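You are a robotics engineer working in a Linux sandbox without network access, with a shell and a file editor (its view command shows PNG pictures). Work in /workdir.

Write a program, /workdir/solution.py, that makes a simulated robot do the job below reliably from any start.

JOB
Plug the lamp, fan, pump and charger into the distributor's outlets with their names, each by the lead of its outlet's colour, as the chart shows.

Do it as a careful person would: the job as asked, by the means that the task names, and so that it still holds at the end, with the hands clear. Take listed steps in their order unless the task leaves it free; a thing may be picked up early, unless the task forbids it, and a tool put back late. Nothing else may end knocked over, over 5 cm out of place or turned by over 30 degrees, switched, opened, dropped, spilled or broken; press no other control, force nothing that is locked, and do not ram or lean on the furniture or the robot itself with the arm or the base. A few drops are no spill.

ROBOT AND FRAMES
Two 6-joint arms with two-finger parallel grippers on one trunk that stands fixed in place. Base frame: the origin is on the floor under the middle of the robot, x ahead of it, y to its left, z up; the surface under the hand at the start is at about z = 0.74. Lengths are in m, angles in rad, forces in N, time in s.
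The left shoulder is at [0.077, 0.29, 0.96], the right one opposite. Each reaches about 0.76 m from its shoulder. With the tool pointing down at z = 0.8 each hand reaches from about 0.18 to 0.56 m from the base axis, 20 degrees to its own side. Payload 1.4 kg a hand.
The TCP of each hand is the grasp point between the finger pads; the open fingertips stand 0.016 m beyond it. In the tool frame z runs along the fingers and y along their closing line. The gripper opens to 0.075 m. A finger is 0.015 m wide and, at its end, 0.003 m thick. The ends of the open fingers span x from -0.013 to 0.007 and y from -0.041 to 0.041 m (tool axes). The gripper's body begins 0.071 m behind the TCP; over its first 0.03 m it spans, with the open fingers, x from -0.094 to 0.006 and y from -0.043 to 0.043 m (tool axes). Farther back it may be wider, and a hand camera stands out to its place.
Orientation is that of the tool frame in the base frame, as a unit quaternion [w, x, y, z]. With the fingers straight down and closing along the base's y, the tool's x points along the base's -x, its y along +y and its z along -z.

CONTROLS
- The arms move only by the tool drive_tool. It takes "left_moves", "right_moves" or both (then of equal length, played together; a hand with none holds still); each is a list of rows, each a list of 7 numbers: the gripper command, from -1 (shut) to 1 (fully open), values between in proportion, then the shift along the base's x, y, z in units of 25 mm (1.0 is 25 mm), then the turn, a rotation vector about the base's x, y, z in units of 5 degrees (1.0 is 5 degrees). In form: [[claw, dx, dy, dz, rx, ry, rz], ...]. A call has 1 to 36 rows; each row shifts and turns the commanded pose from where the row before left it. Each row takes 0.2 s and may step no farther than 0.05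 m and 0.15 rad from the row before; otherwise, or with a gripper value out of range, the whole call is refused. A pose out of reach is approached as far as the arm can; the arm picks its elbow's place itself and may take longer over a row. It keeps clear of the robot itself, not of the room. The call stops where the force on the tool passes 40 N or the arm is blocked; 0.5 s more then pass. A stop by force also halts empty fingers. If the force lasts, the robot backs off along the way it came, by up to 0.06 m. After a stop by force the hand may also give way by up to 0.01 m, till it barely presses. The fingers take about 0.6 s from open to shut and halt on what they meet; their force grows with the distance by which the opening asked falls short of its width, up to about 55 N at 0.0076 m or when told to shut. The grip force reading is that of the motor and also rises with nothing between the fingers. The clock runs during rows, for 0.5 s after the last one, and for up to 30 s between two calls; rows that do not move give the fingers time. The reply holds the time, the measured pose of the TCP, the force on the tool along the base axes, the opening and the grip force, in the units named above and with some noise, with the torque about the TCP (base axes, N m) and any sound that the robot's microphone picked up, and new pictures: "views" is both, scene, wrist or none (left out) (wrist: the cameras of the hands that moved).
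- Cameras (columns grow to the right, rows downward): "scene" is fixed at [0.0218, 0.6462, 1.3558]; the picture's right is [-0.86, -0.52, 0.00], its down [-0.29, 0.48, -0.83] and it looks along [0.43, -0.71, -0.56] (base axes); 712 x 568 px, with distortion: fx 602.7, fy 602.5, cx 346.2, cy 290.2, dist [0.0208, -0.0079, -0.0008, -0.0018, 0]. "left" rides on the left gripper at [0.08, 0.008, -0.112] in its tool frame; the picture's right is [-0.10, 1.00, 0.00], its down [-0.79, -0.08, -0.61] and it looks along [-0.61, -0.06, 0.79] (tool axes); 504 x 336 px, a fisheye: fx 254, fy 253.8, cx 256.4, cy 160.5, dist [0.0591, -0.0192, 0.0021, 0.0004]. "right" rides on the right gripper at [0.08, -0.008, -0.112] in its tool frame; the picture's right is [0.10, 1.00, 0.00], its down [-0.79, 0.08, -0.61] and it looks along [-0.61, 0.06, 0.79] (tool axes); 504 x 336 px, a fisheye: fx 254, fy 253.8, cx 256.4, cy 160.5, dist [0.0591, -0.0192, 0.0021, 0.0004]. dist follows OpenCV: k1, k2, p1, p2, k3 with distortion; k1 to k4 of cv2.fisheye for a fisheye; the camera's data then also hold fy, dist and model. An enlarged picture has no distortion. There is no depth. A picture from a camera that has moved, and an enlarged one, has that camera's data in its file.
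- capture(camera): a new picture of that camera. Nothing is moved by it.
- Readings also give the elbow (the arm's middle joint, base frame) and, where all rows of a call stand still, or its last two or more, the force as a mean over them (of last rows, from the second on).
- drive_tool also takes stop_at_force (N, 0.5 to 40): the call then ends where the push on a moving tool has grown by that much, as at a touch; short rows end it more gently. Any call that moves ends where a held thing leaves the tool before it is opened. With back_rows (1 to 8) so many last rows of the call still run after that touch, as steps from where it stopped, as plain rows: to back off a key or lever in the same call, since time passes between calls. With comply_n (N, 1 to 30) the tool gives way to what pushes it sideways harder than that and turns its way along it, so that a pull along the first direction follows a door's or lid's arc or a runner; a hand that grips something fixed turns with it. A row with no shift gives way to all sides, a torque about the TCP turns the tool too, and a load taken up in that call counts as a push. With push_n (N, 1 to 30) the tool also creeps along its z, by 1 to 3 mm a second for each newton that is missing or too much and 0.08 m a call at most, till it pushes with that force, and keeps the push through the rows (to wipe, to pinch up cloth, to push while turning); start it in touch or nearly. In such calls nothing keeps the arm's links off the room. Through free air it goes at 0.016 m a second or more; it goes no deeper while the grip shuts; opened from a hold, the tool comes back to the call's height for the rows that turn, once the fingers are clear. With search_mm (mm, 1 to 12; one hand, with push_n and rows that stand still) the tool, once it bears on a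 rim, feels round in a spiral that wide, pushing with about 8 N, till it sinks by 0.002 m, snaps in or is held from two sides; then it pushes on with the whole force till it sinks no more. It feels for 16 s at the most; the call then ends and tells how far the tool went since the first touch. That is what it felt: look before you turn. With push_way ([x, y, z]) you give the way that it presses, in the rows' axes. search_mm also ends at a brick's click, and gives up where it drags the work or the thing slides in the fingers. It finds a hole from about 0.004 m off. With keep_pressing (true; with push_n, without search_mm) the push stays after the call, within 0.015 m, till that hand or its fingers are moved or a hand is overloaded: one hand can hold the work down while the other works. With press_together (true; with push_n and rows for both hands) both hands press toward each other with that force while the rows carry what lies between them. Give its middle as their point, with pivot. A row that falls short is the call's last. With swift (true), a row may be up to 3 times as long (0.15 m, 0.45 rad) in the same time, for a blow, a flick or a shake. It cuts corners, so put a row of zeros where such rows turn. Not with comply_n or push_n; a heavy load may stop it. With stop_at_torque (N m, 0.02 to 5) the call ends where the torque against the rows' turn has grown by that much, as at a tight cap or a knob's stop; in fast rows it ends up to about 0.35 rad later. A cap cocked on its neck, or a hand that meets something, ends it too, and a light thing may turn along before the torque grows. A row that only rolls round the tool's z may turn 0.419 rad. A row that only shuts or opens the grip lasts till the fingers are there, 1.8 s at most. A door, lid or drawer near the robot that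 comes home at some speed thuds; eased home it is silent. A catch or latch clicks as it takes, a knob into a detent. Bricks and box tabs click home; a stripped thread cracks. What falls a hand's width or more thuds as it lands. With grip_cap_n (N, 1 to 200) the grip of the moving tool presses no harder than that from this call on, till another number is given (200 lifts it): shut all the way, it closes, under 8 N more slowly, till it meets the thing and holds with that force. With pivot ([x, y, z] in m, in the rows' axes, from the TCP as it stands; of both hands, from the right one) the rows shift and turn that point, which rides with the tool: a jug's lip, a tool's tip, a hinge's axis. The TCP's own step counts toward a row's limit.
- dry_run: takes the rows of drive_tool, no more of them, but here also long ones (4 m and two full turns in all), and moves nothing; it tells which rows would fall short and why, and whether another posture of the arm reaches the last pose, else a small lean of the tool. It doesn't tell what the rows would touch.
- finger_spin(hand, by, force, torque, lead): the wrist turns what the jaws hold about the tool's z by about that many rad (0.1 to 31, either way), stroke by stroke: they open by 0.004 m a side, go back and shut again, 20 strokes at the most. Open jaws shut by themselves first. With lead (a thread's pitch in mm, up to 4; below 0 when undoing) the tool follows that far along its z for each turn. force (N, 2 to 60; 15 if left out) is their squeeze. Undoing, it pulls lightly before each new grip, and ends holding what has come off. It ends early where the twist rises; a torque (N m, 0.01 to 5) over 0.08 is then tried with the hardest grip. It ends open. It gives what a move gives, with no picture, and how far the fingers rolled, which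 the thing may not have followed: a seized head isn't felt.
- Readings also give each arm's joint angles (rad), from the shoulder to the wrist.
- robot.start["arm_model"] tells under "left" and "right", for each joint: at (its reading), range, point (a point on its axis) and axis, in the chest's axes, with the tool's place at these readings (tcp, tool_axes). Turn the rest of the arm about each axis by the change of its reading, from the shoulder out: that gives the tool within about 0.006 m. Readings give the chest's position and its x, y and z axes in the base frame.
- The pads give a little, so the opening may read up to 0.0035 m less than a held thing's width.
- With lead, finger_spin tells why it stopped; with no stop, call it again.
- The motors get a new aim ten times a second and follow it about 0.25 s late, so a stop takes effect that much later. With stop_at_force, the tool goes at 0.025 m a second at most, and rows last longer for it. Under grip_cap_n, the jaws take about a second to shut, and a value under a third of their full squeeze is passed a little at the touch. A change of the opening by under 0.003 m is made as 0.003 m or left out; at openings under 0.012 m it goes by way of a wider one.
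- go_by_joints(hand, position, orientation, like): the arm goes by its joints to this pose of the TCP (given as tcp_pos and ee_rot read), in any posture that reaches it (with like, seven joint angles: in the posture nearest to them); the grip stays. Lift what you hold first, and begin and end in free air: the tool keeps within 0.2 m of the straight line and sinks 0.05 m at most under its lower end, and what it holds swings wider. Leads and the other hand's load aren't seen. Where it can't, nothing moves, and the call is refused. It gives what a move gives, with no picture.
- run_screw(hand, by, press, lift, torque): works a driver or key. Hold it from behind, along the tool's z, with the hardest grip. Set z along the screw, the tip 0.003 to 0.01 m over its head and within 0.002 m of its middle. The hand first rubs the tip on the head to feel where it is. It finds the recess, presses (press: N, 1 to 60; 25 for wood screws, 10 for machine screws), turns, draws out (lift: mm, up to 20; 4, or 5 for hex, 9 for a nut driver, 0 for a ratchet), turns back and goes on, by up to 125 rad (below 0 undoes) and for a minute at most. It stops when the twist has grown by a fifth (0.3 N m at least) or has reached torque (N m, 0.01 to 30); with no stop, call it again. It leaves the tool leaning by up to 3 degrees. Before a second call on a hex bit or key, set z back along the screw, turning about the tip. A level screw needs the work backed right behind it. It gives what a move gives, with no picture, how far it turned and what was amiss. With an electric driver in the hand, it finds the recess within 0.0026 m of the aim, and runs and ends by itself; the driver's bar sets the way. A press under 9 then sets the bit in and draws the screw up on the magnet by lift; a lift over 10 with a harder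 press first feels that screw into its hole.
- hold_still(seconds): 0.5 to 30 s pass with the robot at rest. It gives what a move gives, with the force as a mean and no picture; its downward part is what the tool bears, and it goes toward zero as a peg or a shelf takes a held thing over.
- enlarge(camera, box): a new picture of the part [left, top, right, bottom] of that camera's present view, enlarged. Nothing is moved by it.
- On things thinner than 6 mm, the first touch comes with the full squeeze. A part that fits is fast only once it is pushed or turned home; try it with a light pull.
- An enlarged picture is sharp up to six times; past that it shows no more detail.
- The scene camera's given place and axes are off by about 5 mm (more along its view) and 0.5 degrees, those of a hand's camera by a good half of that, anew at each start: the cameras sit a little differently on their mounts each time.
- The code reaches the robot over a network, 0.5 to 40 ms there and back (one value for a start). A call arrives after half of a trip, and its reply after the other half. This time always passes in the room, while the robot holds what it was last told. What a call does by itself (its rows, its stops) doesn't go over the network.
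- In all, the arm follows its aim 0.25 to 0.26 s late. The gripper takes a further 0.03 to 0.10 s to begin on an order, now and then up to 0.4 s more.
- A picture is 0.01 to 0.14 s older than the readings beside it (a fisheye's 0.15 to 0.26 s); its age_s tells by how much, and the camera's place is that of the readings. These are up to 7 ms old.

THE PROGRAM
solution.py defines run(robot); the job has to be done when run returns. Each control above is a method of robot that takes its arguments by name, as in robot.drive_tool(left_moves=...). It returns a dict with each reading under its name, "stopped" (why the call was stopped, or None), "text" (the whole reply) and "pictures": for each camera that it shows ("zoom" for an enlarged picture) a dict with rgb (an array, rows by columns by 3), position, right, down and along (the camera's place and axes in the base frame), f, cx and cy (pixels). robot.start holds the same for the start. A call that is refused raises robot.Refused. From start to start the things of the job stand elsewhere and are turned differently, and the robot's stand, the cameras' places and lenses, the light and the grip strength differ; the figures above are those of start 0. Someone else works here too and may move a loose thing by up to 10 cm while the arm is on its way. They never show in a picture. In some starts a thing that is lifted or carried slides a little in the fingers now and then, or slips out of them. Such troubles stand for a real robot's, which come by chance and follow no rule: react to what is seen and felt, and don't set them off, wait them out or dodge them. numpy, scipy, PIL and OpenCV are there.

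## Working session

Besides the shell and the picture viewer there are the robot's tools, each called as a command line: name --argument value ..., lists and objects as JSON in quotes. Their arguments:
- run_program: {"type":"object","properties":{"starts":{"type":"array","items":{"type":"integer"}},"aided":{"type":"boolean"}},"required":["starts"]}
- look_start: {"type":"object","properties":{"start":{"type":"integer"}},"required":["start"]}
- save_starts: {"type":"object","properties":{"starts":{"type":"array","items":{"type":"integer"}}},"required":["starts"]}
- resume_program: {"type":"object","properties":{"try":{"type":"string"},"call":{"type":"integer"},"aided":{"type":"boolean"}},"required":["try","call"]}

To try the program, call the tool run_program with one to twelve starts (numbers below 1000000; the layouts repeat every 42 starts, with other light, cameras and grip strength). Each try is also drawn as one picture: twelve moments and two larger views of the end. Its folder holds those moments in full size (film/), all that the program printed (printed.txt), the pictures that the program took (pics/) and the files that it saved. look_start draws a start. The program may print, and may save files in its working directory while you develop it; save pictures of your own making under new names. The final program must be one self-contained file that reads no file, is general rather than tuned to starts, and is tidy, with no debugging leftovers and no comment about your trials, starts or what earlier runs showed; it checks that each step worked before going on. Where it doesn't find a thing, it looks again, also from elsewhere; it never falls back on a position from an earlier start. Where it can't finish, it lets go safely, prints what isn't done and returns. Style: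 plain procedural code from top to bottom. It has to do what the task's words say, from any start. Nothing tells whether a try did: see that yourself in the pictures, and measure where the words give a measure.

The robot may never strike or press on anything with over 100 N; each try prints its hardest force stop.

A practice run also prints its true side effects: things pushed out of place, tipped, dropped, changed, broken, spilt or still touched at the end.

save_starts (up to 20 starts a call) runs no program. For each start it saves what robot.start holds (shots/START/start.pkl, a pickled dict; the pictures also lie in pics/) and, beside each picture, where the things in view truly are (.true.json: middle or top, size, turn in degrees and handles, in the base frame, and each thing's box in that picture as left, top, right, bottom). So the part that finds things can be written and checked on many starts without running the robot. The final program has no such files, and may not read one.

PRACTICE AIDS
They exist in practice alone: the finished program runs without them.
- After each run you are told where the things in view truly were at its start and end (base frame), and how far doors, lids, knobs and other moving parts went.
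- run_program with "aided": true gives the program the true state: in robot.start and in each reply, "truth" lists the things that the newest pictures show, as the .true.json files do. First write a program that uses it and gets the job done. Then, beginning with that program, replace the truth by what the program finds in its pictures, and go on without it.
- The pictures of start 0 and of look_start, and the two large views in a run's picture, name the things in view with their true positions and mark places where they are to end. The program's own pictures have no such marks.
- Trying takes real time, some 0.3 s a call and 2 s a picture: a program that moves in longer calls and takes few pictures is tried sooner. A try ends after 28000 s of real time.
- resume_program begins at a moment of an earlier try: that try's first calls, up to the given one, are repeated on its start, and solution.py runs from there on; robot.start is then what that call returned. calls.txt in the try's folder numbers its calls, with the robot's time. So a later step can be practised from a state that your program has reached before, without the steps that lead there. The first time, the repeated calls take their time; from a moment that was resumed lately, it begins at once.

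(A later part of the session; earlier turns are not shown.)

```bash
cd /workdir && cat src/a_geometry.py src/b_arms.py
```

```text
"""Plugs each device into the distributor's outlet of the same name, by the lead of that outlet's colour.

Poses are 4 x 4 matrices in the bench frame unless said otherwise: its origin is on the table under the
middle of the distributor's face, x runs into the sockets, y to the left and z up. A plug's own x runs
from the middle of its body to its pin.
"""
import itertools

import cv2
import numpy as np
from scipy.optimize import linear_sum_assignment
from scipy.spatial.transform import Rotation

HANDS = ("left", "right")
COLOURS = ("yellow", "blue", "red", "green")
WHITE, METAL = 4, 5
TABLE_Z, TABLE_EDGE = 0.74, -0.235
SOCKET_Z, TOP_Z = 0.036, 0.0522
OUTLET_YS, DEVICE_YS = (0.06, 0.02, -0.02, -0.06), (0.29, 0.17, -0.17, -0.29)
OUTLET_LABEL, DEVICE_LABEL = (0.0142, 0.0372, 0.0143), (0.0184, 0.0503, 0.0187)  # x, width, depth
PIN_TIP, BODY_FRONT, HALF_WIDTH = 0.026, 0.016, 0.007
STAND = np.array([0.162, 0.432, 0.89])  # how far the robot's stand reaches along the base's axes
JOINTS = [0, 1, 3, 4, 5, 6]
STIFFNESS = np.array([88, 88, 88, 11, 11, 11])  # of the joints, N m per rad
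FINGERTIP = np.array([0.002, 0, 0.016])
GRIP_DEPTH = 0.006  # of the fingertips, below a plug's axis
USUAL = {"twist": 0.0, "lean": 0.45, "roll": 0.0, "along": -0.008}  # a style of grasp, against the plug's axes
HOVER = 0.07
STAND_OFF, SHORT_STAND_OFF = -0.08, -0.05  # where a held plug is looked at, clear of the ring of its own colour
MOST_SETBACKS = 24
REST = np.zeros(6)


# ---------------------------------------------------------------- poses and cameras

def frame(rot, pos):
    pose = np.eye(4)
    pose[:3, :3], pose[:3, 3] = rot, pos
    return pose


def inverse(pose):
    return frame(pose[:3, :3].T, -pose[:3, :3].T @ pose[:3, 3])


def apply(pose, points):
    return np.asarray(points) @ pose[:3, :3].T + pose[:3, 3]


def turn(vector):
    return cv2.Rodrigues(np.asarray(vector, float))[0]


def turn_vector(rot):
    return Rotation.from_matrix(rot).as_rotvec()


def nudged(pose, change, about=None):
    """The pose turned by change[:3] about a point (its own origin if none) and shifted by change[3:]."""
    about = pose[:3, 3] if about is None else about
    rot = turn(change[:3])
    return frame(rot, about - rot @ about + change[3:]) @ pose


def shifted(pose, x=0.0, y=0.0, z=0.0):
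    return frame(pose[:3, :3], pose[:3, 3] + [x, y, z])


def level_pose(pos, heading):
    return frame(turn([0, 0, heading]), pos)


def heading_of(pose):
    return np.arctan2(pose[1, 0], pose[0, 0])


def distance(a, b):
    return np.linalg.norm(a[:3, 3] - b[:3, 3])


def wrapped(angle):
    return (angle + np.pi) % (2 * np.pi) - np.pi


def difference(goal, pose):
    return np.r_[turn_vector(goal[:3, :3] @ pose[:3, :3].T), goal[:3, 3] - pose[:3, 3]]


def tool_pose(pos, heading, lean):
    """Fingers down and leaning ahead by lean; the side away from the camera faces heading."""
    return frame(turn([0, 0, heading]) @ turn([0, np.pi - lean, 0]), pos)


def camera_pose(pic):
    axes = np.array([pic["right"], pic["down"], pic["along"]]).T
    return frame(Rotation.from_matrix(axes).as_matrix(), pic["position"])


def pixels(pic, points):
    """Where points given in the camera's own axes lie in its picture."""
    dist = pic.get("dist")
    if pic.get("model") == "fisheye":
        radius = np.hypot(points[..., 0], points[..., 1]) + 1e-9
        angle = np.arctan2(radius, points[..., 2])
        scale = angle * np.polyval(np.r_[dist[::-1], 1], angle ** 2) / radius
        x, y = points[..., 0] * scale, points[..., 1] * scale
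    else:
        depth = np.maximum(points[..., 2], 1e-4)
        x, y = points[..., 0] / depth, points[..., 1] / depth
        if dist is not None:
            r2 = np.minimum(x * x + y * y, 1.5)
            scale = 1 + dist[0] * r2 + dist[1] * r2 ** 2 + dist[4] * r2 ** 3
            x, y = (x * scale + 2 * dist[2] * x * y + dist[3] * (r2 + 2 * x * x),
                    y * scale + dist[2] * (r2 + 2 * y * y) + 2 * dist[3] * x * y)
    return np.stack([pic["f"] * x + pic["cx"], pic.get("fy", pic["f"]) * y + pic["cy"]], -1)


def project(pic, camera, points):
    return pixels(pic, apply(inverse(camera), points))


def sight_line(pic, pose):
    return (pose - pic["camera"])[:3, 3] / distance(pose, pic["camera"])


def sample(image, uv):
    uv = np.clip(uv, -1e4, 1e4).astype(np.float32)
    return cv2.remap(image, uv[..., 0], uv[..., 1], cv2.INTER_LINEAR)


def ramp(value, zero, one):
    return np.clip((value - zero) / (one - zero), 0, 1)


def colour_maps(rgb, close=False):
    """How much each pixel looks yellow, blue, red, green and white, from 0 to 1.

    A sheen makes yellow as pale as plywood, so pale yellow counts only in a close view.
    """
    image = cv2.GaussianBlur(rgb.astype(np.float32), (0, 0), 0.7) + 8
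    red, green, blue = image.transpose(2, 0, 1)
    r, b = np.log(red / green), np.log(blue / green)
    pale, full = (-0.2, -0.45) if close else (-0.5, -0.8)
    return np.stack([
        ramp(b, pale, full) * ramp(r, -0.2, -0.05) * ramp(r, 0.36, 0.26) * ramp(green - blue, 25, 50),
        ramp((blue - green) * b ** 2, 5, 9),
        ramp(r + np.minimum(b, 0), 0.12, 0.35) * ramp(b, -0.55, -0.35) * ramp(red - green, 18, 40),
        ramp(b, 0, -0.15) * ramp(r, -0.2, -0.4) * ramp(green - red, 18, 35),
        ramp(image.min(2), 50, 110) * ramp(np.hypot(r, b), 0.3, 0.18)], -1)


# ---------------------------------------------------------------- the arms and their errors

def forward(arm, joints):
    """The tool's pose in the base frame and its Jacobian (turn, then shift)."""
    pose, axes, points = np.eye(4), [], []
    for axis, point, angle in zip(arm["axes"], arm["points"], joints - arm["at"]):
        axes.append(pose[:3, :3] @ axis)
        points.append(apply(pose, point))
        rot = turn(axis * angle)
        pose = pose @ frame(rot, point - rot @ point)
    pose = pose @ arm["tool"]
    axes = np.array(axes)
    return pose, np.r_[axes.T, np.cross(axes, pose[:3, 3] - np.array(points)).T]


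def arm_from_start(start, hand):
    model = start["arm_model"][hand]
    chest = frame(np.array(start["chest axes"]).T, start["chest position"])
    axes = np.array(model["axis"])[JOINTS] @ chest[:3, :3].T
    tool = chest @ frame(Rotation.from_matrix(np.array(model["tool_axes"]).T).as_matrix(), model["tcp"])
    return {"axes": axes / np.linalg.norm(axes, axis=1, keepdims=True),
            "points": apply(chest, np.array(model["point"])[JOINTS]),
            "at": np.array(model["at"])[JOINTS], "range": np.array(model["range"])[JOINTS], "tool": tool,
            "side": 1 if hand == "left" else -1, "command": tool, "grip": 1.0, "parked": False,
            "sightings": [], "middle": 0.0, "snapped": False}


def solve_joints(arm, goal, joints=None):
    """The joint angles for a pose in the base frame, or None."""
    if joints is None:
        foot, joints = arm["points"][0], arm["at"].copy()
        swing = np.arctan2(*(goal[:3, 3] - foot)[1::-1]) - np.arctan2(*(arm["tool"][:3, 3] - foot)[1::-1])
        roll = heading_of(goal) - heading_of(arm["tool"]) - swing
        joints[0] += swing * np.sign(arm["axes"][0, 2])
        joints[5] = wrapped(joints[5] + roll * np.sign(arm["axes"][5, 2]))
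    for _ in range(14):
        pose, jacobian = forward(arm, joints)
        miss = difference(goal, pose)
        if np.abs(miss).max() < 1e-4:
            return joints
        step = np.linalg.solve(jacobian.T @ jacobian + 1e-5 * np.eye(6), jacobian.T @ miss)
        joints = joints + step * min(1, 0.6 / np.abs(step).max())
    return None


def read_pose(job, hand):
    w, x, y, z = job["reply"][hand + "_ee_rot"]
    return frame(Rotation.from_quat([x, y, z, w]).as_matrix(), job["reply"][hand + "_tcp_pos"])


def read_joints(job, hand):
    return np.array(job["reply"][hand + "_joint angles"])[JOINTS]


def error_basis(job, hand, joints):
    """How errors of the joints, of the tool's seat and of the arm's foot move the tool."""
    pose, jacobian = forward(job[hand], joints)
    both = np.kron(np.eye(2), job["bench"][:3, :3])
    return np.c_[both @ jacobian * [0.016, 0.012, 0.012, 0.035, 0.035, 0.035],
                 both @ np.kron(np.diag([0.008, 0.003]), pose[:3, :3]),
                 np.diag([0.004, 0.004, 0.015, 0.008, 0.008, 0.006])]


def error_covariance(a, b):
    apart = ((a["joints"][:, None] - b["joints"][None]) ** 2).sum(2)
    wide = np.kron(np.exp(-apart / 0.8), np.diag([0.008] * 3 + [0.0015] * 3) ** 2)
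    near = np.kron(np.exp(-apart / 0.01), np.diag([0.004] * 3 + [0.0007] * 3) ** 2)
    play = np.kron(np.eye(len(apart)), np.diag([0.003] * 3 + [0.0005] * 3) ** 2) if a is b else 0
    return a["basis"] @ b["basis"].T + wide + near + play


def learn_errors(job, hand):
    """Fits a Gaussian process to how the hand's sighted poses differ from their readings."""
    seen = job[hand]["sightings"]
    past = {"joints": np.array([s["joints"] for s in seen]),
            "basis": np.concatenate([error_basis(job, hand, s["joints"]) for s in seen])}
    among = error_covariance(past, past)
    for i, sighting in enumerate(seen):
        among[6 * i:6 * i + 6, 6 * i:6 * i + 6] += sighting["cov"]
    past["inverse"] = np.linalg.inv(among)
    past["weights"] = past["inverse"] @ np.concatenate(
        [difference(s["pose"], job["bench"] @ s["reading"]) for s in seen])
    job[hand]["past"] = past


def expected_error(job, hand, joints):
    """The tool's true pose less its reading at this posture, and the covariance of that."""
    here = {"joints": joints[None], "basis": error_basis(job, hand, joints)}
    prior, past = error_covariance(here, here), job[hand].get("past")
    if past is None:
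        return np.zeros(6), prior
    across = error_covariance(past, here)
    return across.T @ past["weights"], prior - across.T @ past["inverse"] @ across


def present_error(job, hand):
    return expected_error(job, hand, read_joints(job, hand))[0]


def true_pose(job, hand, error):
    return nudged(job["bench"] @ read_pose(job, hand), error)


def reading_for(job, goal, error):
    return inverse(job["bench"]) @ nudged(goal, -error)


def posture(job, hand, goal, planning=False, ease=0.025):
    """The joint angles at which the tool truly has this pose; None near their limits or with the arm stretched.

    A plan keeps more in reserve, so that it still holds when things turn out to lie a little differently.
    """
    arm, reading = job[hand], reading_for(job, goal, REST)
    joints = solve_joints(arm, reading) if np.linalg.norm(reading[:2, 3] - arm["points"][0, :2]) < 0.75 else None
    if joints is not None:
        joints = solve_joints(arm, reading_for(job, goal, expected_error(job, hand, joints)[0]), joints)
    if joints is None or np.minimum(joints - arm["range"][:, 0], arm["range"][:, 1] - joints).min() < 0.08 * planning:
        return None
    return joints if np.linalg.svd(forward(arm, joints)[1], compute_uv=False)[-1] > ease + 0.02 * planning else None


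def hand_points(opening):
    """Points on the outside of the fingers, the gripper's body and its camera, in the tool's axes."""
    depth = np.arange(-0.016, 0.101, 0.006)
    knots = (-0.016, 0, 0.02, 0.04, 0.055, 0.1)
    front = np.interp(depth, knots, (-0.004, -0.015, -0.03, -0.052, -0.09, -0.094))
    side = opening / 2 + np.interp(depth, knots, (0.004, 0.008, 0.014, 0.025, 0.03, 0.035))
    inner = np.full_like(depth, opening / 2)
    gripper = [np.stack([x, y, -depth], 1) for x in np.linspace(front, 0.008, 4) for y in (-side, -inner, inner, side)]
    return np.concatenate(gripper + [list(itertools.product((0.065, 0.11), (-0.025, 0, 0.025), (-0.1, -0.14)))])


def collides(job, tool, opening, margin):
    """Whether the hand would touch a box, a board, a seated plug, the robot's stand or things beside the work place."""
    boxes = [(0, -0.092, 0.092, TOP_Z), (0.045, -0.345, 0.345, 0.14), (-1, 0.52, 1, 0.08)]
    boxes += [(0, y - 0.027, y + 0.027, TOP_Z) for y in DEVICE_YS]
    boxes += [(-0.042, s["y"] - HALF_WIDTH, s["y"] + HALF_WIDTH, SOCKET_Z + HALF_WIDTH) for s in job["sockets"] if s["done"]]
    points = apply(tool, hand_points(opening))
    x, y, z = points.T
    in_base = apply(inverse(job["bench"]), points)
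    return ((abs(in_base) < STAND + margin).all(1).any()
            or any(((x > front - margin) & (y > right - margin) & (y < left + margin) & (z < top + margin)).any()
                   for front, right, left, top in boxes))


# ---------------------------------------------------------------- moving

def row_for(arm, step):
    return [arm["grip"], *(step[3:] / 0.025).tolist(), *(np.degrees(step[:3]) / 5).tolist()]


def drive(job, hand, commands, rest=2, **options):
    """Takes the commanded pose through these poses (base frame). Tells whether nothing stopped it."""
    arm, steps = job[hand], []
    for command in commands:
        change = difference(command, arm["command"])
        count = int(max(np.linalg.norm(change[:3]) / 0.145, np.linalg.norm(change[3:]) / 0.048)) + 1
        steps += [change / count] * count
        arm["command"] = command
    rows = [row_for(arm, step) for step in steps + [REST] * rest]
    while rows:
        part, rows = rows[:36], rows[36:]
        job["reply"] = job["robot"].drive_tool(**{hand + "_moves": part}, **({} if rows else options))
        log(job, "".join("   REACH " + l[:200] for l in job["reply"]["text"].splitlines() if "out of reach" in l))
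        if job["reply"]["stopped"]:
            log(job, f"   STOP {hand}: {job['reply']['stopped']}")
            arm["command"] = read_pose(job, hand)
            return False
    return True


def glide(job, hand, command, pace=0.02, **options):
    """Moves the commanded pose along a straight line, by at most pace a row."""
    start = job[hand]["command"]
    change = difference(command, start)
    count = int(np.linalg.norm(change[3:]) / pace) + 1
    return drive(job, hand, [nudged(start, change * (i + 1) / count) for i in range(count)], **options)


def settle(job, hand, reading, tolerance, pace=0.02):
    """In free air, shifts the command until the tool reads as wanted."""
    for attempt, most in enumerate((np.inf, 0.025, 0.012, 0.008, 0.008)):
        miss = difference(reading, read_pose(job, hand))
        if np.linalg.norm(miss[3:]) < tolerance and np.linalg.norm(miss[:3]) < 15 * tolerance:
            break
        if np.linalg.norm(miss[3:]) > most:
            log(job, f"   SETTLE failed {attempt} {np.round(miss[3:] * 1e3, 1)}")
            return False
        if not glide(job, hand, nudged(job[hand]["command"], miss * (0.7 if attempt else 1)), pace, rest=1):
            return False
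        if "out of reach" in job["reply"]["text"]:
            job[hand]["command"] = read_pose(job, hand)
    return True


def swing(job, hand, joints, bow=0.0, lift=0.0, **options):
    """Goes to a posture along a line that bows away from the sockets and upward; more slowly with a lead in the hand."""
    arm = job[hand]
    start = read_joints(job, hand)
    first, last = forward(arm, start)[0], forward(arm, joints)[0]
    if np.linalg.norm(difference(arm["command"], first) * [0.2, 0.2, 0.2, 1, 1, 1]) > 0.02:
        log(job, f"   RESYNC {hand} {np.round(difference(arm['command'], first), 3)}")
        arm["command"] = first
    count = int(max((distance(last, first) + bow + 2 * lift) / 0.035, np.abs(joints - start).max() / 0.13)
                * (1.6 if arm["grip"] == -1 else 1)) + 2
    for height in (lift, lift + 0.03, lift + 0.06):
        path = []
        for share in np.arange(1, count + 1) / count:
            arch = abs(np.sin(np.pi * share))
            place = (first + share * (last - first))[:3, 3] - bow * arch * job["bench"][0, :3] + [0, 0, height * arch ** 0.5]
            path.append(frame(forward(arm, start + share * (joints - start))[0][:3, :3], place))
        if not any(collides(job, job["bench"] @ pose, 0.03, 0.012) for pose in path[1:-2]):
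            break
    arm["parked"] = False
    return drive(job, hand, path, **options) and (distance(read_pose(job, hand), last) < 0.025 or catch_up(job, hand, last))


def catch_up(job, hand, reading):
    """After a way that the arm could not quite follow, goes straight for its end."""
    log(job, f"   CATCH UP {hand} {np.round(difference(reading, read_pose(job, hand)), 3)} {[l[:150] for l in job['reply']['text'].splitlines() if 'reach' in l]}")
    miss = difference(reading, read_pose(job, hand))
    return glide(job, hand, nudged(job[hand]["command"], miss)) and distance(read_pose(job, hand), reading) < 0.025


def unfold(job, hand, reading):
    """Where a straight way is barred, raises the hand and lets the robot find its own way. Tells whether it got there."""
    log(job, f"   UNFOLD {hand}")
    arm = job[hand]
    arm["command"] = read_pose(job, hand)
    glide(job, hand, shifted(arm["command"], z=max(TABLE_Z + 0.24 - arm["command"][2, 3], 0)))
    try:
        job["reply"] = job["robot"].go_by_joints(
            hand=hand, position=reading[:3, 3].tolist(), like=np.insert(solve_joints(arm, reading), 2, 0).tolist(),
            orientation=np.roll(Rotation.from_matrix(reading[:3, :3]).as_quat(), 1).tolist())
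    except job["robot"].Refused:
        return False
    arm["command"] = read_pose(job, hand)
    return distance(arm["command"], reading) < 0.03


def park(job, hand):
    """Draws the hand back to its own side, high above the table."""
    arm = job[hand]
    if not arm["parked"]:
        pose = tool_pose([0.195, 0.405 * arm["side"], TABLE_Z + 0.24], 0.6 * arm["side"], 0.1)
        arm["parked"] = swing(job, hand, solve_joints(arm, pose), rest=0) or unfold(job, hand, pose)


def other(hand):
    return HANDS[1 - HANDS.index(hand)]


def travel(job, hand, goal, **options):
    """Takes the tool to a pose above the bench, with the other hand out of the way."""
    joints = posture(job, hand, goal)
    if joints is None:
        return False
    park(job, other(hand))
    return swing(job, hand, joints, **options)


def rehearse(job, hand, goals):
    """Asks the robot whether the arm could go through these poses; nothing moves."""
    arm, postures = job[hand], [posture(job, hand, goal) for goal in goals]
    if any(joints is None for joints in postures):
        return False
    poses = [forward(arm, joints)[0] for joints in (*np.linspace(read_joints(job, hand), postures[0], 6), *postures[1:])]
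    rows = [row_for(arm, difference(after, pose)) for pose, after in zip(poses, poses[1:])]
    return "fall short" not in job["robot"].dry_run(**{hand + "_moves": rows})["text"]


def seated_pose(socket):
    return frame(turn([socket["roll"], 0, 0]), [-BODY_FRONT, socket["y"], SOCKET_Z])


def anchor_of(job, colour):
    """The seated plug of a lead that is begun, or None."""
    return next((seated_pose(s) for s in job["sockets"] if s["colour"] == colour and s["done"]), None)


def leads_over(job, colour):
    """The loose leads that were last seen to lie across this one."""
    return [top for top, under in job["crossings"] if under == colour]


def wraps(start, goal, anchor):
    """Whether a plug that goes from start to goal sweeps its pin across the way to its seated mate."""
    bearings = [np.arctan2(*(apply(anchor, [-0.045, 0, 0]) - pose[:3, 3])[1::-1]) for pose in (start, goal)]
    first = wrapped(bearings[0] - heading_of(start))
    return first * (first + wrapped(bearings[1] - bearings[0]) - wrapped(heading_of(goal) - heading_of(start))) < 0


def hoist(job, hand, tool, y):
    """Lifts the held end of a lead above this place along the bench, so high that the lead hangs free of all else."""
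    for most, z, tilt, spin in itertools.product((0.35, 0.27), (0.52, 0.47), (0.8, 1.1, 0.5, 1.4), (0, 0.5, -0.5)):
        place = np.array([-0.1, np.clip(y, -0.27, most), z])
        axis = np.cross(place - apply(job["bench"], job[hand]["points"][0]), [0, 0, 1])
        top = frame(turn(tilt * axis / np.linalg.norm(axis)) @ turn([0, 0, spin]) @ tool[:3, :3], place)
        if posture(job, hand, top, True) is not None and rehearse(job, hand, [top]):
            log(job, f"   HOIST {np.round(top[:3, 3], 3)} {tilt} {spin}")
            return travel(job, hand, top, rest=8)
    log(job, "   HOIST none")
    return True


def draw_out(job, move, place, tool):
    """The tool's pose at which a begun lead is drawn out straight, so that no fold of it stays before an open socket.

    None if there is no such socket between its two, or if the lead is straight as it is.
    """
    hand, anchor = move["hand"], anchor_of(job, move["plug"]["colour"])
    if anchor is None or not move["socket"] or distance(move["plug"]["pose"], anchor) > 0.33:
        return None
    if not any((s["y"] - anchor[1, 3]) * (s["y"] - move["socket"]["y"]) < 0 and not s["done"] for s in job["sockets"]):
        return None
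    side = np.sign(place[1, 3] - anchor[1, 3])
    for (x, aside), heading in itertools.product(((-0.17, 0.32), (-0.13, 0.34), (-0.2, 0.28), (-0.13, 0.3)), (0.6, 1.0, 0.2)):
        shift = [x, anchor[1, 3] + side * aside, 0.12] - place[:3, 3]
        pose = nudged(tool, np.r_[0, 0, side * heading, shift], place[:3, 3])
        if posture(job, hand, pose, True) is not None and rehearse(job, hand, [pose, tool]):
            log(job, f"   DRAW OUT {x} {aside} {heading}")
            return pose
    log(job, "   DRAW OUT none")
    return None


def carry(job, move, place, tool, **options):
    """Takes the held plug to a place: clear of the row of sockets, or high up where its cord could wind round it.

    A lead to be hoisted goes straight up, then to a lead's length from the place, and is laid out on the way down.
    """
    hand, start, anchor = move["hand"], move["plug"]["pose"], anchor_of(job, move["plug"]["colour"])
    if move.pop("hoist", False):
        ends = [socket["y"] for socket in open_sockets(job, move["plug"]["colour"])]
        side = np.sign(np.mean(ends) - move["socket"]["y"] if move["socket"] else 0.04 - place[1, 3])
        stops = [start[1, 3], place[1, 3] + 0.36 * side]
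        return (all(hoist(job, hand, tool, y) for y in stops[int(abs(stops[1] - stops[0]) < 0.1):])
                and travel(job, hand, tool, lift=0.02, **options))
    lift = 0.12 if anchor is not None and wraps(start, place, anchor) else 0
    log(job, "   HIGH carry" * bool(lift))
    bow = np.clip((start[0, 3] + place[0, 3]) / 2 + 0.15, 0, 0.1) * ramp(abs(start[1, 3] - place[1, 3]), 0.05, 0.25)
    straight = draw_out(job, move, place, tool)
    if straight is not None:
        return travel(job, hand, straight, lift=lift) and travel(job, hand, tool, **options)
    return travel(job, hand, tool, bow=0 if lift else bow, lift=lift, **options)


def set_opening(job, hand, width):
    job[hand]["grip"] = float(np.clip(width / 0.0375 - 1, -1, 1))


def holds(job, hand, cord=False):
    """Whether the shut fingers have a plug's body between them or, if that counts too, a cord."""
    return (0.0004 if cord else 0.0108) < job["reply"][hand + "_grip_width"] < 0.0148
```

```bash
cd /workdir && cat src/d_station.py src/e_plugs.py
```

```text
# ---------------------------------------------------------------- finding the station and reading its labels

def spot_distributor(pic):
    """Looks for the row of coloured labels and rings. Gives the bench frame as seen and the outlets' colours."""
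    cell = 0.004
    xs, ys = np.meshgrid(np.arange(0.0, 0.95, cell), np.arange(-0.75, 0.75, cell), indexing="ij")
    top, face = (cv2.GaussianBlur(sample(pic["maps"], project(
        pic, camera_pose(pic), np.stack([xs, ys, np.full_like(xs, TABLE_Z + z)], -1))), (0, 0), 1.2)
        for z in (TOP_Z, SOCKET_Z))
    best = (0, None, None)
    for yaw in np.radians(np.arange(-72, 73, 4)):
        def seen_at(image, x, y):
            return np.roll(image, tuple(-np.rint((turn([0, 0, yaw]) @ [x, y, 0])[:2] / cell).astype(int)), (0, 1))

        slots = np.stack([np.sqrt(seen_at(top[..., :4], OUTLET_LABEL[0], y) * seen_at(face[..., :4], 0, y))
                          for y in OUTLET_YS], 2)
        score = np.minimum(slots.max(2).sum(2), slots.max(3).sum(2))
        score *= 1 + 0.3 * sum(seen_at(top[..., WHITE], DEVICE_LABEL[0], y) for y in DEVICE_YS)
        i, j = np.unravel_index(score.argmax(), score.shape)
        colours = linear_sum_assignment(-slots[i, j])[1]
        if score[i, j] > best[0] and np.sort(slots[i, j][np.arange(4), colours])[1] > 0.1:
            best = (score[i, j], inverse(level_pose([xs[i, j], ys[i, j], TABLE_Z], yaw)), colours.tolist())
    return best[1:]


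def sight_station(job, hand):
    """Looks for the distributor from several places until the hand's camera is located on it."""
    arm = job[hand]
    set_opening(job, hand, 0.005)
    for x, y, heading, lean in ((0.36, 0.17, -15, 25), (0.3, 0.22, -20, 10), (0.34, -0.05, -45, 20), (0.34, 0.1, 0, 20),
                                (0.3, 0.25, -50, 20), (0.28, 0.25, 25, 10), (0.3, 0.3, 50, 10), (0.42, 0.15, -15, 35)):
        pose = tool_pose([x, y * arm["side"], TABLE_Z + 0.21], np.radians(heading) * arm["side"], np.radians(lean))
        swing(job, hand, solve_joints(arm, pose), views="wrist")
        pic = picture(job, hand)
        bench, colours = spot_distributor(pic)
        if bench is None:
            continue
        job.update(bench=bench, colours=colours, edges=bench_edges(colours))
        about_distributor = np.eye(6)
        about_distributor[3:, :3] = np.cross(np.eye(3), true_pose(job, hand, REST)[:3, 3]).T
        cov = about_distributor @ np.diag([0.05, 0.05, 0.04, 0.008, 0.008, 0.012]) ** 2 @ about_distributor.T
        sighting = locate(job, hand, [pic], REST, cov)[1]
        log(job, [pic])
        if sighting and sighting["matched"] >= 75:
            arm["sightings"] = [sighting]
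            return True
    return False


def find_station(job):
    """Sets the bench frame so that both hands' readings agree with where they saw themselves."""
    park(job, "right")
    for hand in HANDS:
        found = sight_station(job, hand)
        if not found:
            return False
        if hand == "left":
            park(job, hand)
    read, seen = (np.array([job[hand]["sightings"][0][key][:3, 3] for hand in HANDS]) for key in ("reading", "pose"))
    rot = turn([0, 0, np.arctan2(*(seen[0] - seen[1])[1::-1]) - np.arctan2(*(read[0] - read[1])[1::-1])])
    job["bench"] = frame(rot, np.r_[(seen.mean(0) - rot @ read.mean(0))[:2], -TABLE_Z])
    for hand in HANDS:
        learn_errors(job, hand)
    log(job, f"bench {np.round(inverse(job['bench'])[:3, 3], 3)} yaw {-np.degrees(heading_of(job['bench'])):.1f} colours {job['colours']}")
    return True


def label_points(y, size, columns, rows):
    """A grid over a label, in reading order."""
    across, down = np.meshgrid(np.linspace(0.475, -0.475, columns), np.linspace(0.44, -0.44, rows))
    return np.stack([size[0] + down * size[2], y + across * size[1], np.full_like(down, TOP_Z)], -1)


def lettering(pic, y, size):
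    """A label's ink, whatever its colour, on a grid of one size."""
    patch = sample(pic["rgb"].astype(np.float32), project(pic, pic["camera"], label_points(y, size, 128, 44)))
    ink = np.linalg.norm(patch - np.median(patch.reshape(-1, 3), 0), axis=2)
    return cv2.GaussianBlur(np.clip(ink / (np.percentile(ink, 85) + 1e-6), 0, 1).astype(np.float32), (0, 0), 1.2)


def likeness_of(a, b):
    """How well two letterings agree, allowing for a small shift and stretch."""
    return max(cv2.matchTemplate(a, cv2.resize(b, None, fx=scale, fy=scale)[6:-6, 8:-8], cv2.TM_CCOEFF_NORMED).max()
               for scale in (0.96, 1.0, 1.04))


def read_labels(job):
    """Pairs each outlet with the device whose label has the same lettering, and lists the eight sockets."""
    likeness = np.zeros((4, 4))
    for round_ in range(4):
        names = {}
        for ys, size in ((DEVICE_YS[2:], DEVICE_LABEL), (OUTLET_YS, OUTLET_LABEL), (DEVICE_YS[:2], DEVICE_LABEL)):
            views = [(hand, tool_pose([x, np.mean(ys) + y, 0.15], heading, 0.3))
                     for x, y, heading in ((-0.05, 0, 0), (-0.09, 0.06, -0.4), (-0.09, -0.06, 0.4), (-0.2, 0.15, -0.6))
                     for hand in (HANDS if np.mean(ys) > 0 else HANDS[::-1])]
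            views = [view for view in views if posture(job, *view, True) is not None]
            if not views:
                return False
            hand, pose = views[round_ % len(views)]
            travel(job, hand, shifted(pose, z=0.01 * round_), views="wrist")
            zoom = look(job, hand, np.concatenate([label_points(y, size, 2, 2).reshape(-1, 3) for y in ys]))[0]
            names.update({y: lettering(zoom, y, size) for y in ys})
        likeness += [[likeness_of(names[outlet], names[device]) for device in DEVICE_YS] for outlet in OUTLET_YS]
        ranked = sorted((likeness[np.arange(4), list(order)].sum(), order) for order in itertools.permutations(range(4)))
        log(job, f"labels {ranked[-1][1]} margin {ranked[-1][0] - ranked[-2][0]:.2f} {np.round(likeness, 2).tolist()}")
        if ranked[-1][0] - ranked[-2][0] > 0.4:
            job["sockets"] = [{"colour": colour, "y": y, "kind": kind, "roll": 0, "stand_off": STAND_OFF,
                               "done": False, "redo": False, "failures": []}
                              for colour, outlet, device in zip(job["colours"], OUTLET_YS, ranked[-1][1])
                              for y, kind in ((outlet, "outlet"), (DEVICE_YS[device], "device"))]
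            return True
    return False


# ---------------------------------------------------------------- seeing plugs

def plug_shapes():
    """Surface points of a plug's rounded body and of its cord sleeve."""
    ways = np.array([way for way in itertools.product(range(-2, 3), repeat=3) if max(map(abs, way)) == 2], float)
    ways /= np.linalg.norm(ways, axis=1, keepdims=True)
    inner = np.array([BODY_FRONT, HALF_WIDTH, HALF_WIDTH]) - 0.003
    body = [corner * inner + 0.003 * way for corner in np.array(list(itertools.product((-1, 1), repeat=3)))
            for way in ways if (corner * way >= 0).all()]
    sleeve = [[x, radius * np.cos(angle), radius * np.sin(angle)]
              for x, radius in ((-BODY_FRONT, 0.005), (-0.026, 0.0029)) for angle in np.arange(16) * np.pi / 8]
    return np.array(body), np.array(sleeve)


PLUG_SHAPES = plug_shapes()


def plug_outline(pic, plug):
    """Points of the plug (its own axes) that form its outline in the picture, their normals, and pixels per mm."""
    hulls = []
    for shape in PLUG_SHAPES:
        uv = project(pic, pic["camera"], apply(plug, shape)).astype(np.float32)
        order = cv2.convexHull(uv, returnPoints=False)[:, 0]
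        hulls.append((shape[order], uv[order]))
    per_mm = pic["f"] / np.linalg.norm(plug[:3, 3] - pic["camera"][:3, 3]) / 1000
    points, normals = [], []
    for (shape, uv), (_, other_hull) in zip(hulls, hulls[::-1]):
        side = np.roll(uv, -1, 0) - uv
        length = np.linalg.norm(side, axis=1)
        ends = np.cumsum(length)
        for place in np.linspace(0, ends[-1], int(min(ends[-1] / max(per_mm, 1.0), 200)), endpoint=False):
            i = int(np.searchsorted(ends, place, side="right"))
            share = 1 - (ends[i] - place) / length[i]
            point = shape[i] + share * (shape[(i + 1) % len(shape)] - shape[i])
            covered = cv2.pointPolygonTest(other_hull, tuple(map(float, uv[i] + share * side[i])), True) > -per_mm
            if not covered and point[0] > -0.025:
                normal = np.array([-side[i, 1], side[i, 0]]) / length[i]
                points.append(point)
                normals.append(normal * np.sign(normal @ (uv.mean(0) - uv[i])))
    return np.array(points).reshape(-1, 3), np.array(normals).reshape(-1, 2), per_mm


def find_outline(pic, plug, colour, reach_mm, held):
    """Looks across the plug's expected outline for where its colour ends."""
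    points, normal, per_mm = plug_outline(pic, plug)
    if held:
        clear_of_fingers = (abs(points[:, 1]) < 0.0055) | (points[:, 0] < -0.011)
        points, normal = points[clear_of_fingers], normal[clear_of_fingers]
    if len(points) < 8:
        return points[:0], normal[:0], normal[:0], per_mm, 1
    uv = project(pic, pic["camera"], apply(plug, points))
    reach = max(2.0, reach_mm * per_mm)
    offsets = np.arange(-reach - 2, reach + 2.01, 0.5)
    across = uv[:, None] + offsets[None, :, None] * normal[:, None]
    along = np.stack([-normal[:, 1], normal[:, 0]], 1)
    tint = np.array([[.5, .5, -1], [-.5, -.5, 1], [1, -.7, -.3], [-.5, 1, -.5]], np.float32)[colour]
    image = pic["rgb"].astype(np.float32) @ tint
    value = sum(sample(image, across + k * along[:, None]) for k in (-1, 0, 1)) / 3
    hue = sample(np.ascontiguousarray(pic["maps"][..., colour]), across)
    strength = (value[:, 6:-2] - value[:, 2:-6]) * (0.2 + ramp(hue[:, 8:] - hue[:, :-8], 0.0, 0.3))
    offset, index, found = peak_offsets(strength, offsets[4:-4], reach)
    found &= (strength[np.arange(len(uv)), index] > 7) & ((uv > 3) & (uv < np.array(image.shape[::-1]) - 4)).all(1)
    return points[found], (uv + offset[:, None] * normal)[found], normal[found], per_mm, len(uv)


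def fit_plug(pic, colour, plug, spread, held=False):
    """Lays the plug's outline on the picture, from a pose that is known to within spread (the plug's own axes).

    Gives the pose and the share of the outline that fits.
    """
    axes = np.kron(np.eye(2), plug[:3, :3])
    cov, change = axes @ np.diag(spread) ** 2 @ axes.T, REST
    for reach in (4, 2, 1, 0.7):
        points, uv, normal, per_mm, count = find_outline(pic, nudged(plug, change), colour, reach, held)

        def misses(guess):
            off = project(pic, pic["camera"], apply(nudged(plug, guess), points)) - uv
            return (off * normal).sum(1) / np.hypot(0.5, 0.12 * per_mm)

        change, _, miss = robust_fit(misses, change, REST, cov, 1.2 + 2.5 * (reach - 0.7))
    return nudged(plug, change), (abs(miss) < 2).sum() / count


def without(pic, plugs):
    """The picture's four colour maps, with these plugs blanked out."""
    maps = pic["maps"][..., :4].copy()
    for plug in plugs:
        uv = project(pic, pic["camera"], apply(plug, np.concatenate(PLUG_SHAPES) * [1.05, 1.25, 1.25]))
        cv2.fillConvexPoly(maps, cv2.convexHull(np.rint(np.clip(uv, -5e3, 5e3)).astype(np.int32)), (0, 0, 0, 0))
    return maps


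def colour_share(pic, colour, plug, middle=0.0, length=0.024, width=0.006):
    """How much of a stretch along the plug's axis shows its colour; of the body, if none is given."""
    points = np.array([[[middle + x * length, y * width, 0] for x in np.linspace(-0.5, 0.5, 13) for y in (-0.5, 0, 0.5)]])
    return float(sample(pic["maps"], project(pic, pic["camera"], apply(plug, points)))[..., colour].mean())


def clearance(plug):
    """How high the plug's lowest point is above the table."""
    return apply(plug, np.r_[PLUG_SHAPES[0], [[PIN_TIP, 0, -0.002]]])[:, 2].min()


def fit_loose(pic, colour, place, heading, attitudes):
    """Fits a loose plug, either way round and at each roll, pitch and height. Gives the best pose and its fit."""
    ray, fits = place - pic["camera"][:3, 3], []
    for count, (roll, pitch, height) in enumerate(attitudes):
        for flip in (0, np.pi):
            guess = frame(turn([0, 0, heading + flip]) @ turn([0, pitch, 0]) @ turn([roll, 0, 0]), place)
            pose, share = fit_plug(pic, colour, shifted(guess, *(ray * (height - clearance(guess)) / ray[2])),
                                   [0.15, 0.08, 0.2, 0.005, 0.005, 0.002])
            cord, ahead = (colour_share(pic, colour, pose, x, 0.006, 0.002) for x in (-0.028, 0.029))
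            afloat = ramp(abs(clearance(pose)), 0.004, 0.01)
            fits.append((pose, share + 0.2 * (cord - ahead - 1 - afloat) - 0.04 * abs(roll) - 0.1 * pitch))
        if max(fit for _, fit in fits) > max(0.75 - 0.05 * count, 0.45):
            break
    return max(fits, key=lambda fit: fit[1])


def fit_held(pic, colour, expected):
    """Fits a plug that is in the fingers. One view hardly tells how far off it is, so that stays as expected."""
    spread = [0.015, 0.07, 0.012, 0.002, 0.002, 0.002]
    pose, share = fit_plug(pic, colour, expected, spread, held=True)
    if share < 0.68:
        ray, side = sight_line(pic, expected), expected[:3, 1]
        seeds = [nudged(expected, np.r_[pitch * side, aside * side + up * np.cross(ray, side)])
                 for pitch, aside, up in itertools.product((-0.3, -0.15, 0, 0.15, 0.3), (-0.003, 0, 0.003), (-0.005, 0, 0.005))]
        best = max((fit_plug(pic, colour, seed, spread, held=True) for seed in seeds), key=lambda fit: fit[1])[0]
        refit = fit_plug(pic, colour, shifted(best, *(ray * (ray @ (expected - best)[:3, 3]))), spread, held=True)
        if refit[1] > share + 0.1:
            return refit
    return pose, share


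def plan_axes(heading, cell):
    """How far each cell of a small plan lies along this heading from the plan's middle, and how far to either side."""
    a, b = np.meshgrid(*[np.arange(-16, 17) * cell] * 2, indexing="ij")
    return a * np.cos(heading) + b * np.sin(heading), abs(b * np.cos(heading) - a * np.sin(heading))


def plug_template(heading, cell):
    """A plug's body and sleeve seen from above, with no colour beside or before it."""
    x, y = plan_axes(heading, cell)
    parts = ((1, (abs(x) < 0.015) & (y < 0.006)), (0.25, (abs(x + 0.024) < 0.006) & (y < 0.003)),
             (-0.25, (abs(x - 0.026) < 0.005) & (y < 0.005)), (-0.4, (abs(x) < 0.012) & (abs(y - 0.014) < 0.003)))
    return sum(weight * part / part.sum() for weight, part in parts).astype(np.float32)


def scan(job, pic, colour, near):
    """Matches a plug's shape against the table's plan, all over or near a pose. Gives the places, scores and headings."""
    cell, headings = 0.002, np.arange(24) * np.pi / 12
    region = (-0.27, 0.16, -0.41, 0.56) if near is None else np.repeat(near[:2, 3], 2) + [-0.06, 0.06, -0.06, 0.06]
    xs, ys = np.meshgrid(np.arange(*region[:2], cell), np.arange(*region[2:], cell), indexing="ij")
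    places = np.stack([xs, ys, np.full_like(xs, HALF_WIDTH if near is None else near[2, 3])], -1)
    maps = without(pic, [seated_pose(socket) for socket in job["sockets"] if socket["done"]])
    plan = sample(np.ascontiguousarray(maps[..., colour]), project(pic, pic["camera"], places))
    plan[(xs > 0.03) & (abs(ys) < 0.33) | (xs > 0) & (abs(ys) < 0.09)] = 0
    scores = [cv2.filter2D(plan, -1, plug_template(heading, cell), borderType=cv2.BORDER_CONSTANT) for heading in headings]
    best = np.max(scores, 0)
    if near is not None:
        best[np.hypot(xs - near[0, 3], ys - near[1, 3]) > 0.03] = 0
    return places, best, headings[np.argmax(scores, 0)]


def find_plugs(job, pic, colour, near=None):
    """What may be loose plugs of one colour in a located picture: on the whole table, or near one pose."""
    rests = [(0, 0)] if near is None else [(0, 0), (0, 0.016), (0.5, 0), (1, 0), (0.3, 0.03)]
    attitudes = [(roll, pitch, height) for pitch, height in rests for roll in (0, 0.55, -0.55)]
    places, best, headings = scan(job, pic, colour, near)
    found = []
    for _ in range(8 if near is None else 5):
        at = np.unravel_index(best.argmax(), best.shape)
        if best[at] < 0.35:
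            break
        pose, fit = fit_loose(pic, colour, places[at], headings[at], attitudes)
        shown = colour_share(pic, colour, pose)
        log(job, f"      {COLOURS[colour]} score {best[at]:.2f} at {brief(pose)} fit {fit:.2f} fill {shown:.2f}", 2)
        best[np.linalg.norm(places - places[at], axis=2) < 0.012] = 0
        if (fit > 0.7 or fit > 0.2 and shown > 0.4) and pose[0, 3] > TABLE_EDGE - 0.005:
            found.append({"colour": colour, "pose": pose, "fit": fit, "shown": shown})
        if fit > 0.5:
            local = apply(inverse(pose), places)
            best[(abs(local[..., 0]) < 0.03) & (abs(local[..., 1]) < 0.011)] = 0
    return found


def survey_poses(hand, round_):
    """Places to look down on the table from, the best first; later rounds look from elsewhere."""
    side = 1 if hand == "left" else -1
    x, y, heading = ((-0.18, 0.17, 0), (-0.1, 0.08, 30), (-0.12, 0.27, -35), (-0.2, 0.08, -20))[round_ % 4]
    return [tool_pose([x + dx, (y + dy) * side, 0.2], np.radians(heading) * side, lean)
            for dx, dy, lean in ((0, 0, -0.05), (0, 0, 0.1), (0.05, 0, 0.1), (0, -0.08, 0.1), (-0.05, -0.08, 0.3),
                                 (0.05, 0.08, 0.1), (-0.1, -0.15, 0.3))]


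def open_sockets(job, colour):
    return [socket for socket in job["sockets"] if socket["colour"] == colour and not socket["done"]]


def misses_at(job, colour, pose):
    """The earlier moves that came to nothing with a plug of this colour near this place."""
    return [move for move in job["misses"] if move["plug"]["colour"] == colour and distance(move["plug"]["pose"], pose) < 0.025]


def loose_plugs(job, pics):
    """The likeliest plugs, as many of each colour as are not plugged in. A close view counts while the plug lies there."""
    seen = []
    for pic, colour in itertools.product(pics, range(4)):
        if open_sockets(job, colour):
            seen += [dict(plug, rank=plug["fit"] + plug["shown"] - distance(plug["pose"], pic["camera"]))
                     for plug in find_plugs(job, pic, colour)]
    for close_up in job["close_ups"]:
        again = [plug for plug in seen if plug["colour"] == close_up["colour"] and distance(plug["pose"], close_up["pose"]) < 0.012]
        best = max(again, key=lambda plug: plug["rank"], default=None)
        if best and (best["fit"] < 0.55 or abs(np.sin(heading_of(best["pose"]) - heading_of(close_up["pose"]))) < 0.15):
            best.update(close_up, rank=best["rank"] + 0.3)
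    loose = []
    for plug in sorted(seen, key=lambda p: 0.15 * len(misses_at(job, p["colour"], p["pose"])) - p["rank"]):
        same = [p for p in loose if p["colour"] == plug["colour"]]
        overlaps = any((abs(apply(inverse(p["pose"]), plug["pose"][:3, 3])[:2]) < (0.028, 0.011)).all() for p in same)
        if len(same) < len(open_sockets(job, plug["colour"])) and not overlaps:
            loose.append(plug)
    return loose


def lost_colours(job, loose):
    """The leads that are due but show no plug, or only one that has been missed again and again."""
    left = {socket["colour"] for socket in job["sockets"] if not socket["done"]}
    lost = left - {p["colour"] for p in loose if p["fit"] > 0.45 and len(misses_at(job, p["colour"], p["pose"])) < 3}
    return [colour for colour in lost if lost == left or anchor_of(job, colour) is not None]


def plan_of(pic, region, cell):
    """Places on the table within (least x, most x, least y, most y), and a map of each lead's colour over them."""
    xs, ys = np.meshgrid(np.arange(*region[:2], cell), np.arange(*region[2:], cell), indexing="ij")
    places = np.stack([xs, ys, np.full_like(xs, 0.004)], -1)
    return places, cv2.split(sample(np.ascontiguousarray(pic["maps"][..., :4]), project(pic, pic["camera"], places)))


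def find_cords(pic, colour, near=None):
    """Straight stretches of a cord that lie clear of all else, on the whole table or near one; each stands for a plug."""
    region = (TABLE_EDGE, -0.03, -0.38, 0.42) if near is None else np.repeat(near[:2, 3], 2) + [-0.04, 0.04, -0.04, 0.04]
    places, plans = plan_of(pic, region, 0.002)
    found = []
    for heading in np.arange(-6, 6) * np.pi / 12 if near is None else heading_of(near) + np.arange(-2, 3) * 0.2:
        x, y = plan_axes(heading, 0.002)
        line, strip = ((abs(x) < 0.014) & (y < width) for width in (0.0015, 0.018))
        own, others = line / line.sum() - 4 * (strip & (y > 0.006)) / strip.sum(), 8 * strip / strip.sum()
        score = sum(cv2.filter2D(plan, -1, own if i == colour else -others) for i, plan in enumerate(plans))[10:-10, 10:-10]
        x, y, _ = places[10:-10, 10:-10][np.unravel_index(score.argmax(), score.shape)]
        found.append({"colour": colour, "pose": level_pose([x, y, HALF_WIDTH], heading), "fit": score.max(), "cord": True})
    return [cord for cord in found if cord["fit"] > 0.35]


def lies_across(top, under):
    """Whether, in two plans of millimetre cells, a cord runs straight up to the top colour and goes on behind it."""
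    at = np.argwhere((top > 0.8) & (cv2.dilate(under, np.ones((15, 15))) > 0.8))[:, None, ::-1]
    if not len(at):
        return False
    either = cv2.morphologyEx(np.maximum(top, under), cv2.MORPH_CLOSE, np.ones((3, 3)))
    score = []
    for angle in np.arange(72) * np.pi / 36:
        ray = at + np.outer(np.arange(1, 27), [np.cos(angle), np.sin(angle)])
        unbroken = np.minimum.accumulate(sample(either, ray), 1)[:, :17] > 0.3
        score.append((np.lib.stride_tricks.sliding_window_view(sample(under, ray), 10, 1).min(2) * unbroken).max(1))
    return np.minimum(score[:36], score[36:]).max() > 0.75


def find_crossings(job, hand, pic):
    """Enlarges each place on this hand's side where loose leads touch. Gives the pairs (top, under) that cross."""
    loose = [colour for colour in range(4) if len(open_sockets(job, colour)) == 2]
    places, plans = plan_of(pic, (TABLE_EDGE, 0, *sorted((0, 0.42 * job[hand]["side"]))), 0.002)
    touching = places[sum((cv2.dilate(plan, np.ones((5, 5))) > 0.4) * (i in loose) for i, plan in enumerate(plans)) > 1]
    crossings = set()
    while len(touching):
        near = np.linalg.norm(touching - touching[touching[:, 1].argmin()], axis=1) < 0.09
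        group, touching = touching[near], touching[~near]
        zoom = enlarge(job, hand, pic, np.r_[group + [0.02, 0.02, 0], group - [0.02, 0.02, 0]])
        log(job, [zoom])
        plans = plan_of(zoom, np.repeat(group.mean(0)[:2], 2) + [-0.09, 0.09, -0.09, 0.09], 0.001)[1]
        crossings |= {(top, under) for top, under in itertools.permutations(loose, 2) if lies_across(plans[top], plans[under])}
    return crossings


def survey(job):
    """Looks over the table with both hands, and from other places too if a plug is lost. Gives the plugs and the pictures."""
    pics, job["crossings"] = [], set()
    for extra in range(3):
        for hand in sorted(HANDS, key=lambda h: job[h]["parked"]):
            set_opening(job, hand, 0.005)
            poses = [pose for pose in survey_poses(hand, job["setbacks"] + extra) if posture(job, hand, pose, True) is not None]
            if poses and travel(job, hand, poses[0], views="wrist"):
                pics.append(look(job, hand)[0])
                if not extra and all(anchor_of(job, s["colour"]) is None or s["done"] for s in job["sockets"]):
                    job["crossings"] |= find_crossings(job, hand, pics[-1])
        loose = loose_plugs(job, pics)
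        log(job, "survey " + " ".join(f"{COLOURS[p['colour']][0]}({p['pose'][0, 3]:.3f},{p['pose'][1, 3]:.3f},{np.degrees(heading_of(p['pose'])):.0f},{p['fit']:.2f},{p['shown']:.2f})" for p in loose))
        log(job, "".join(f" CROSS {COLOURS[a]}/{COLOURS[b]}" for a, b in job["crossings"]))
        if not lost_colours(job, loose):
            break
    return loose, pics
```

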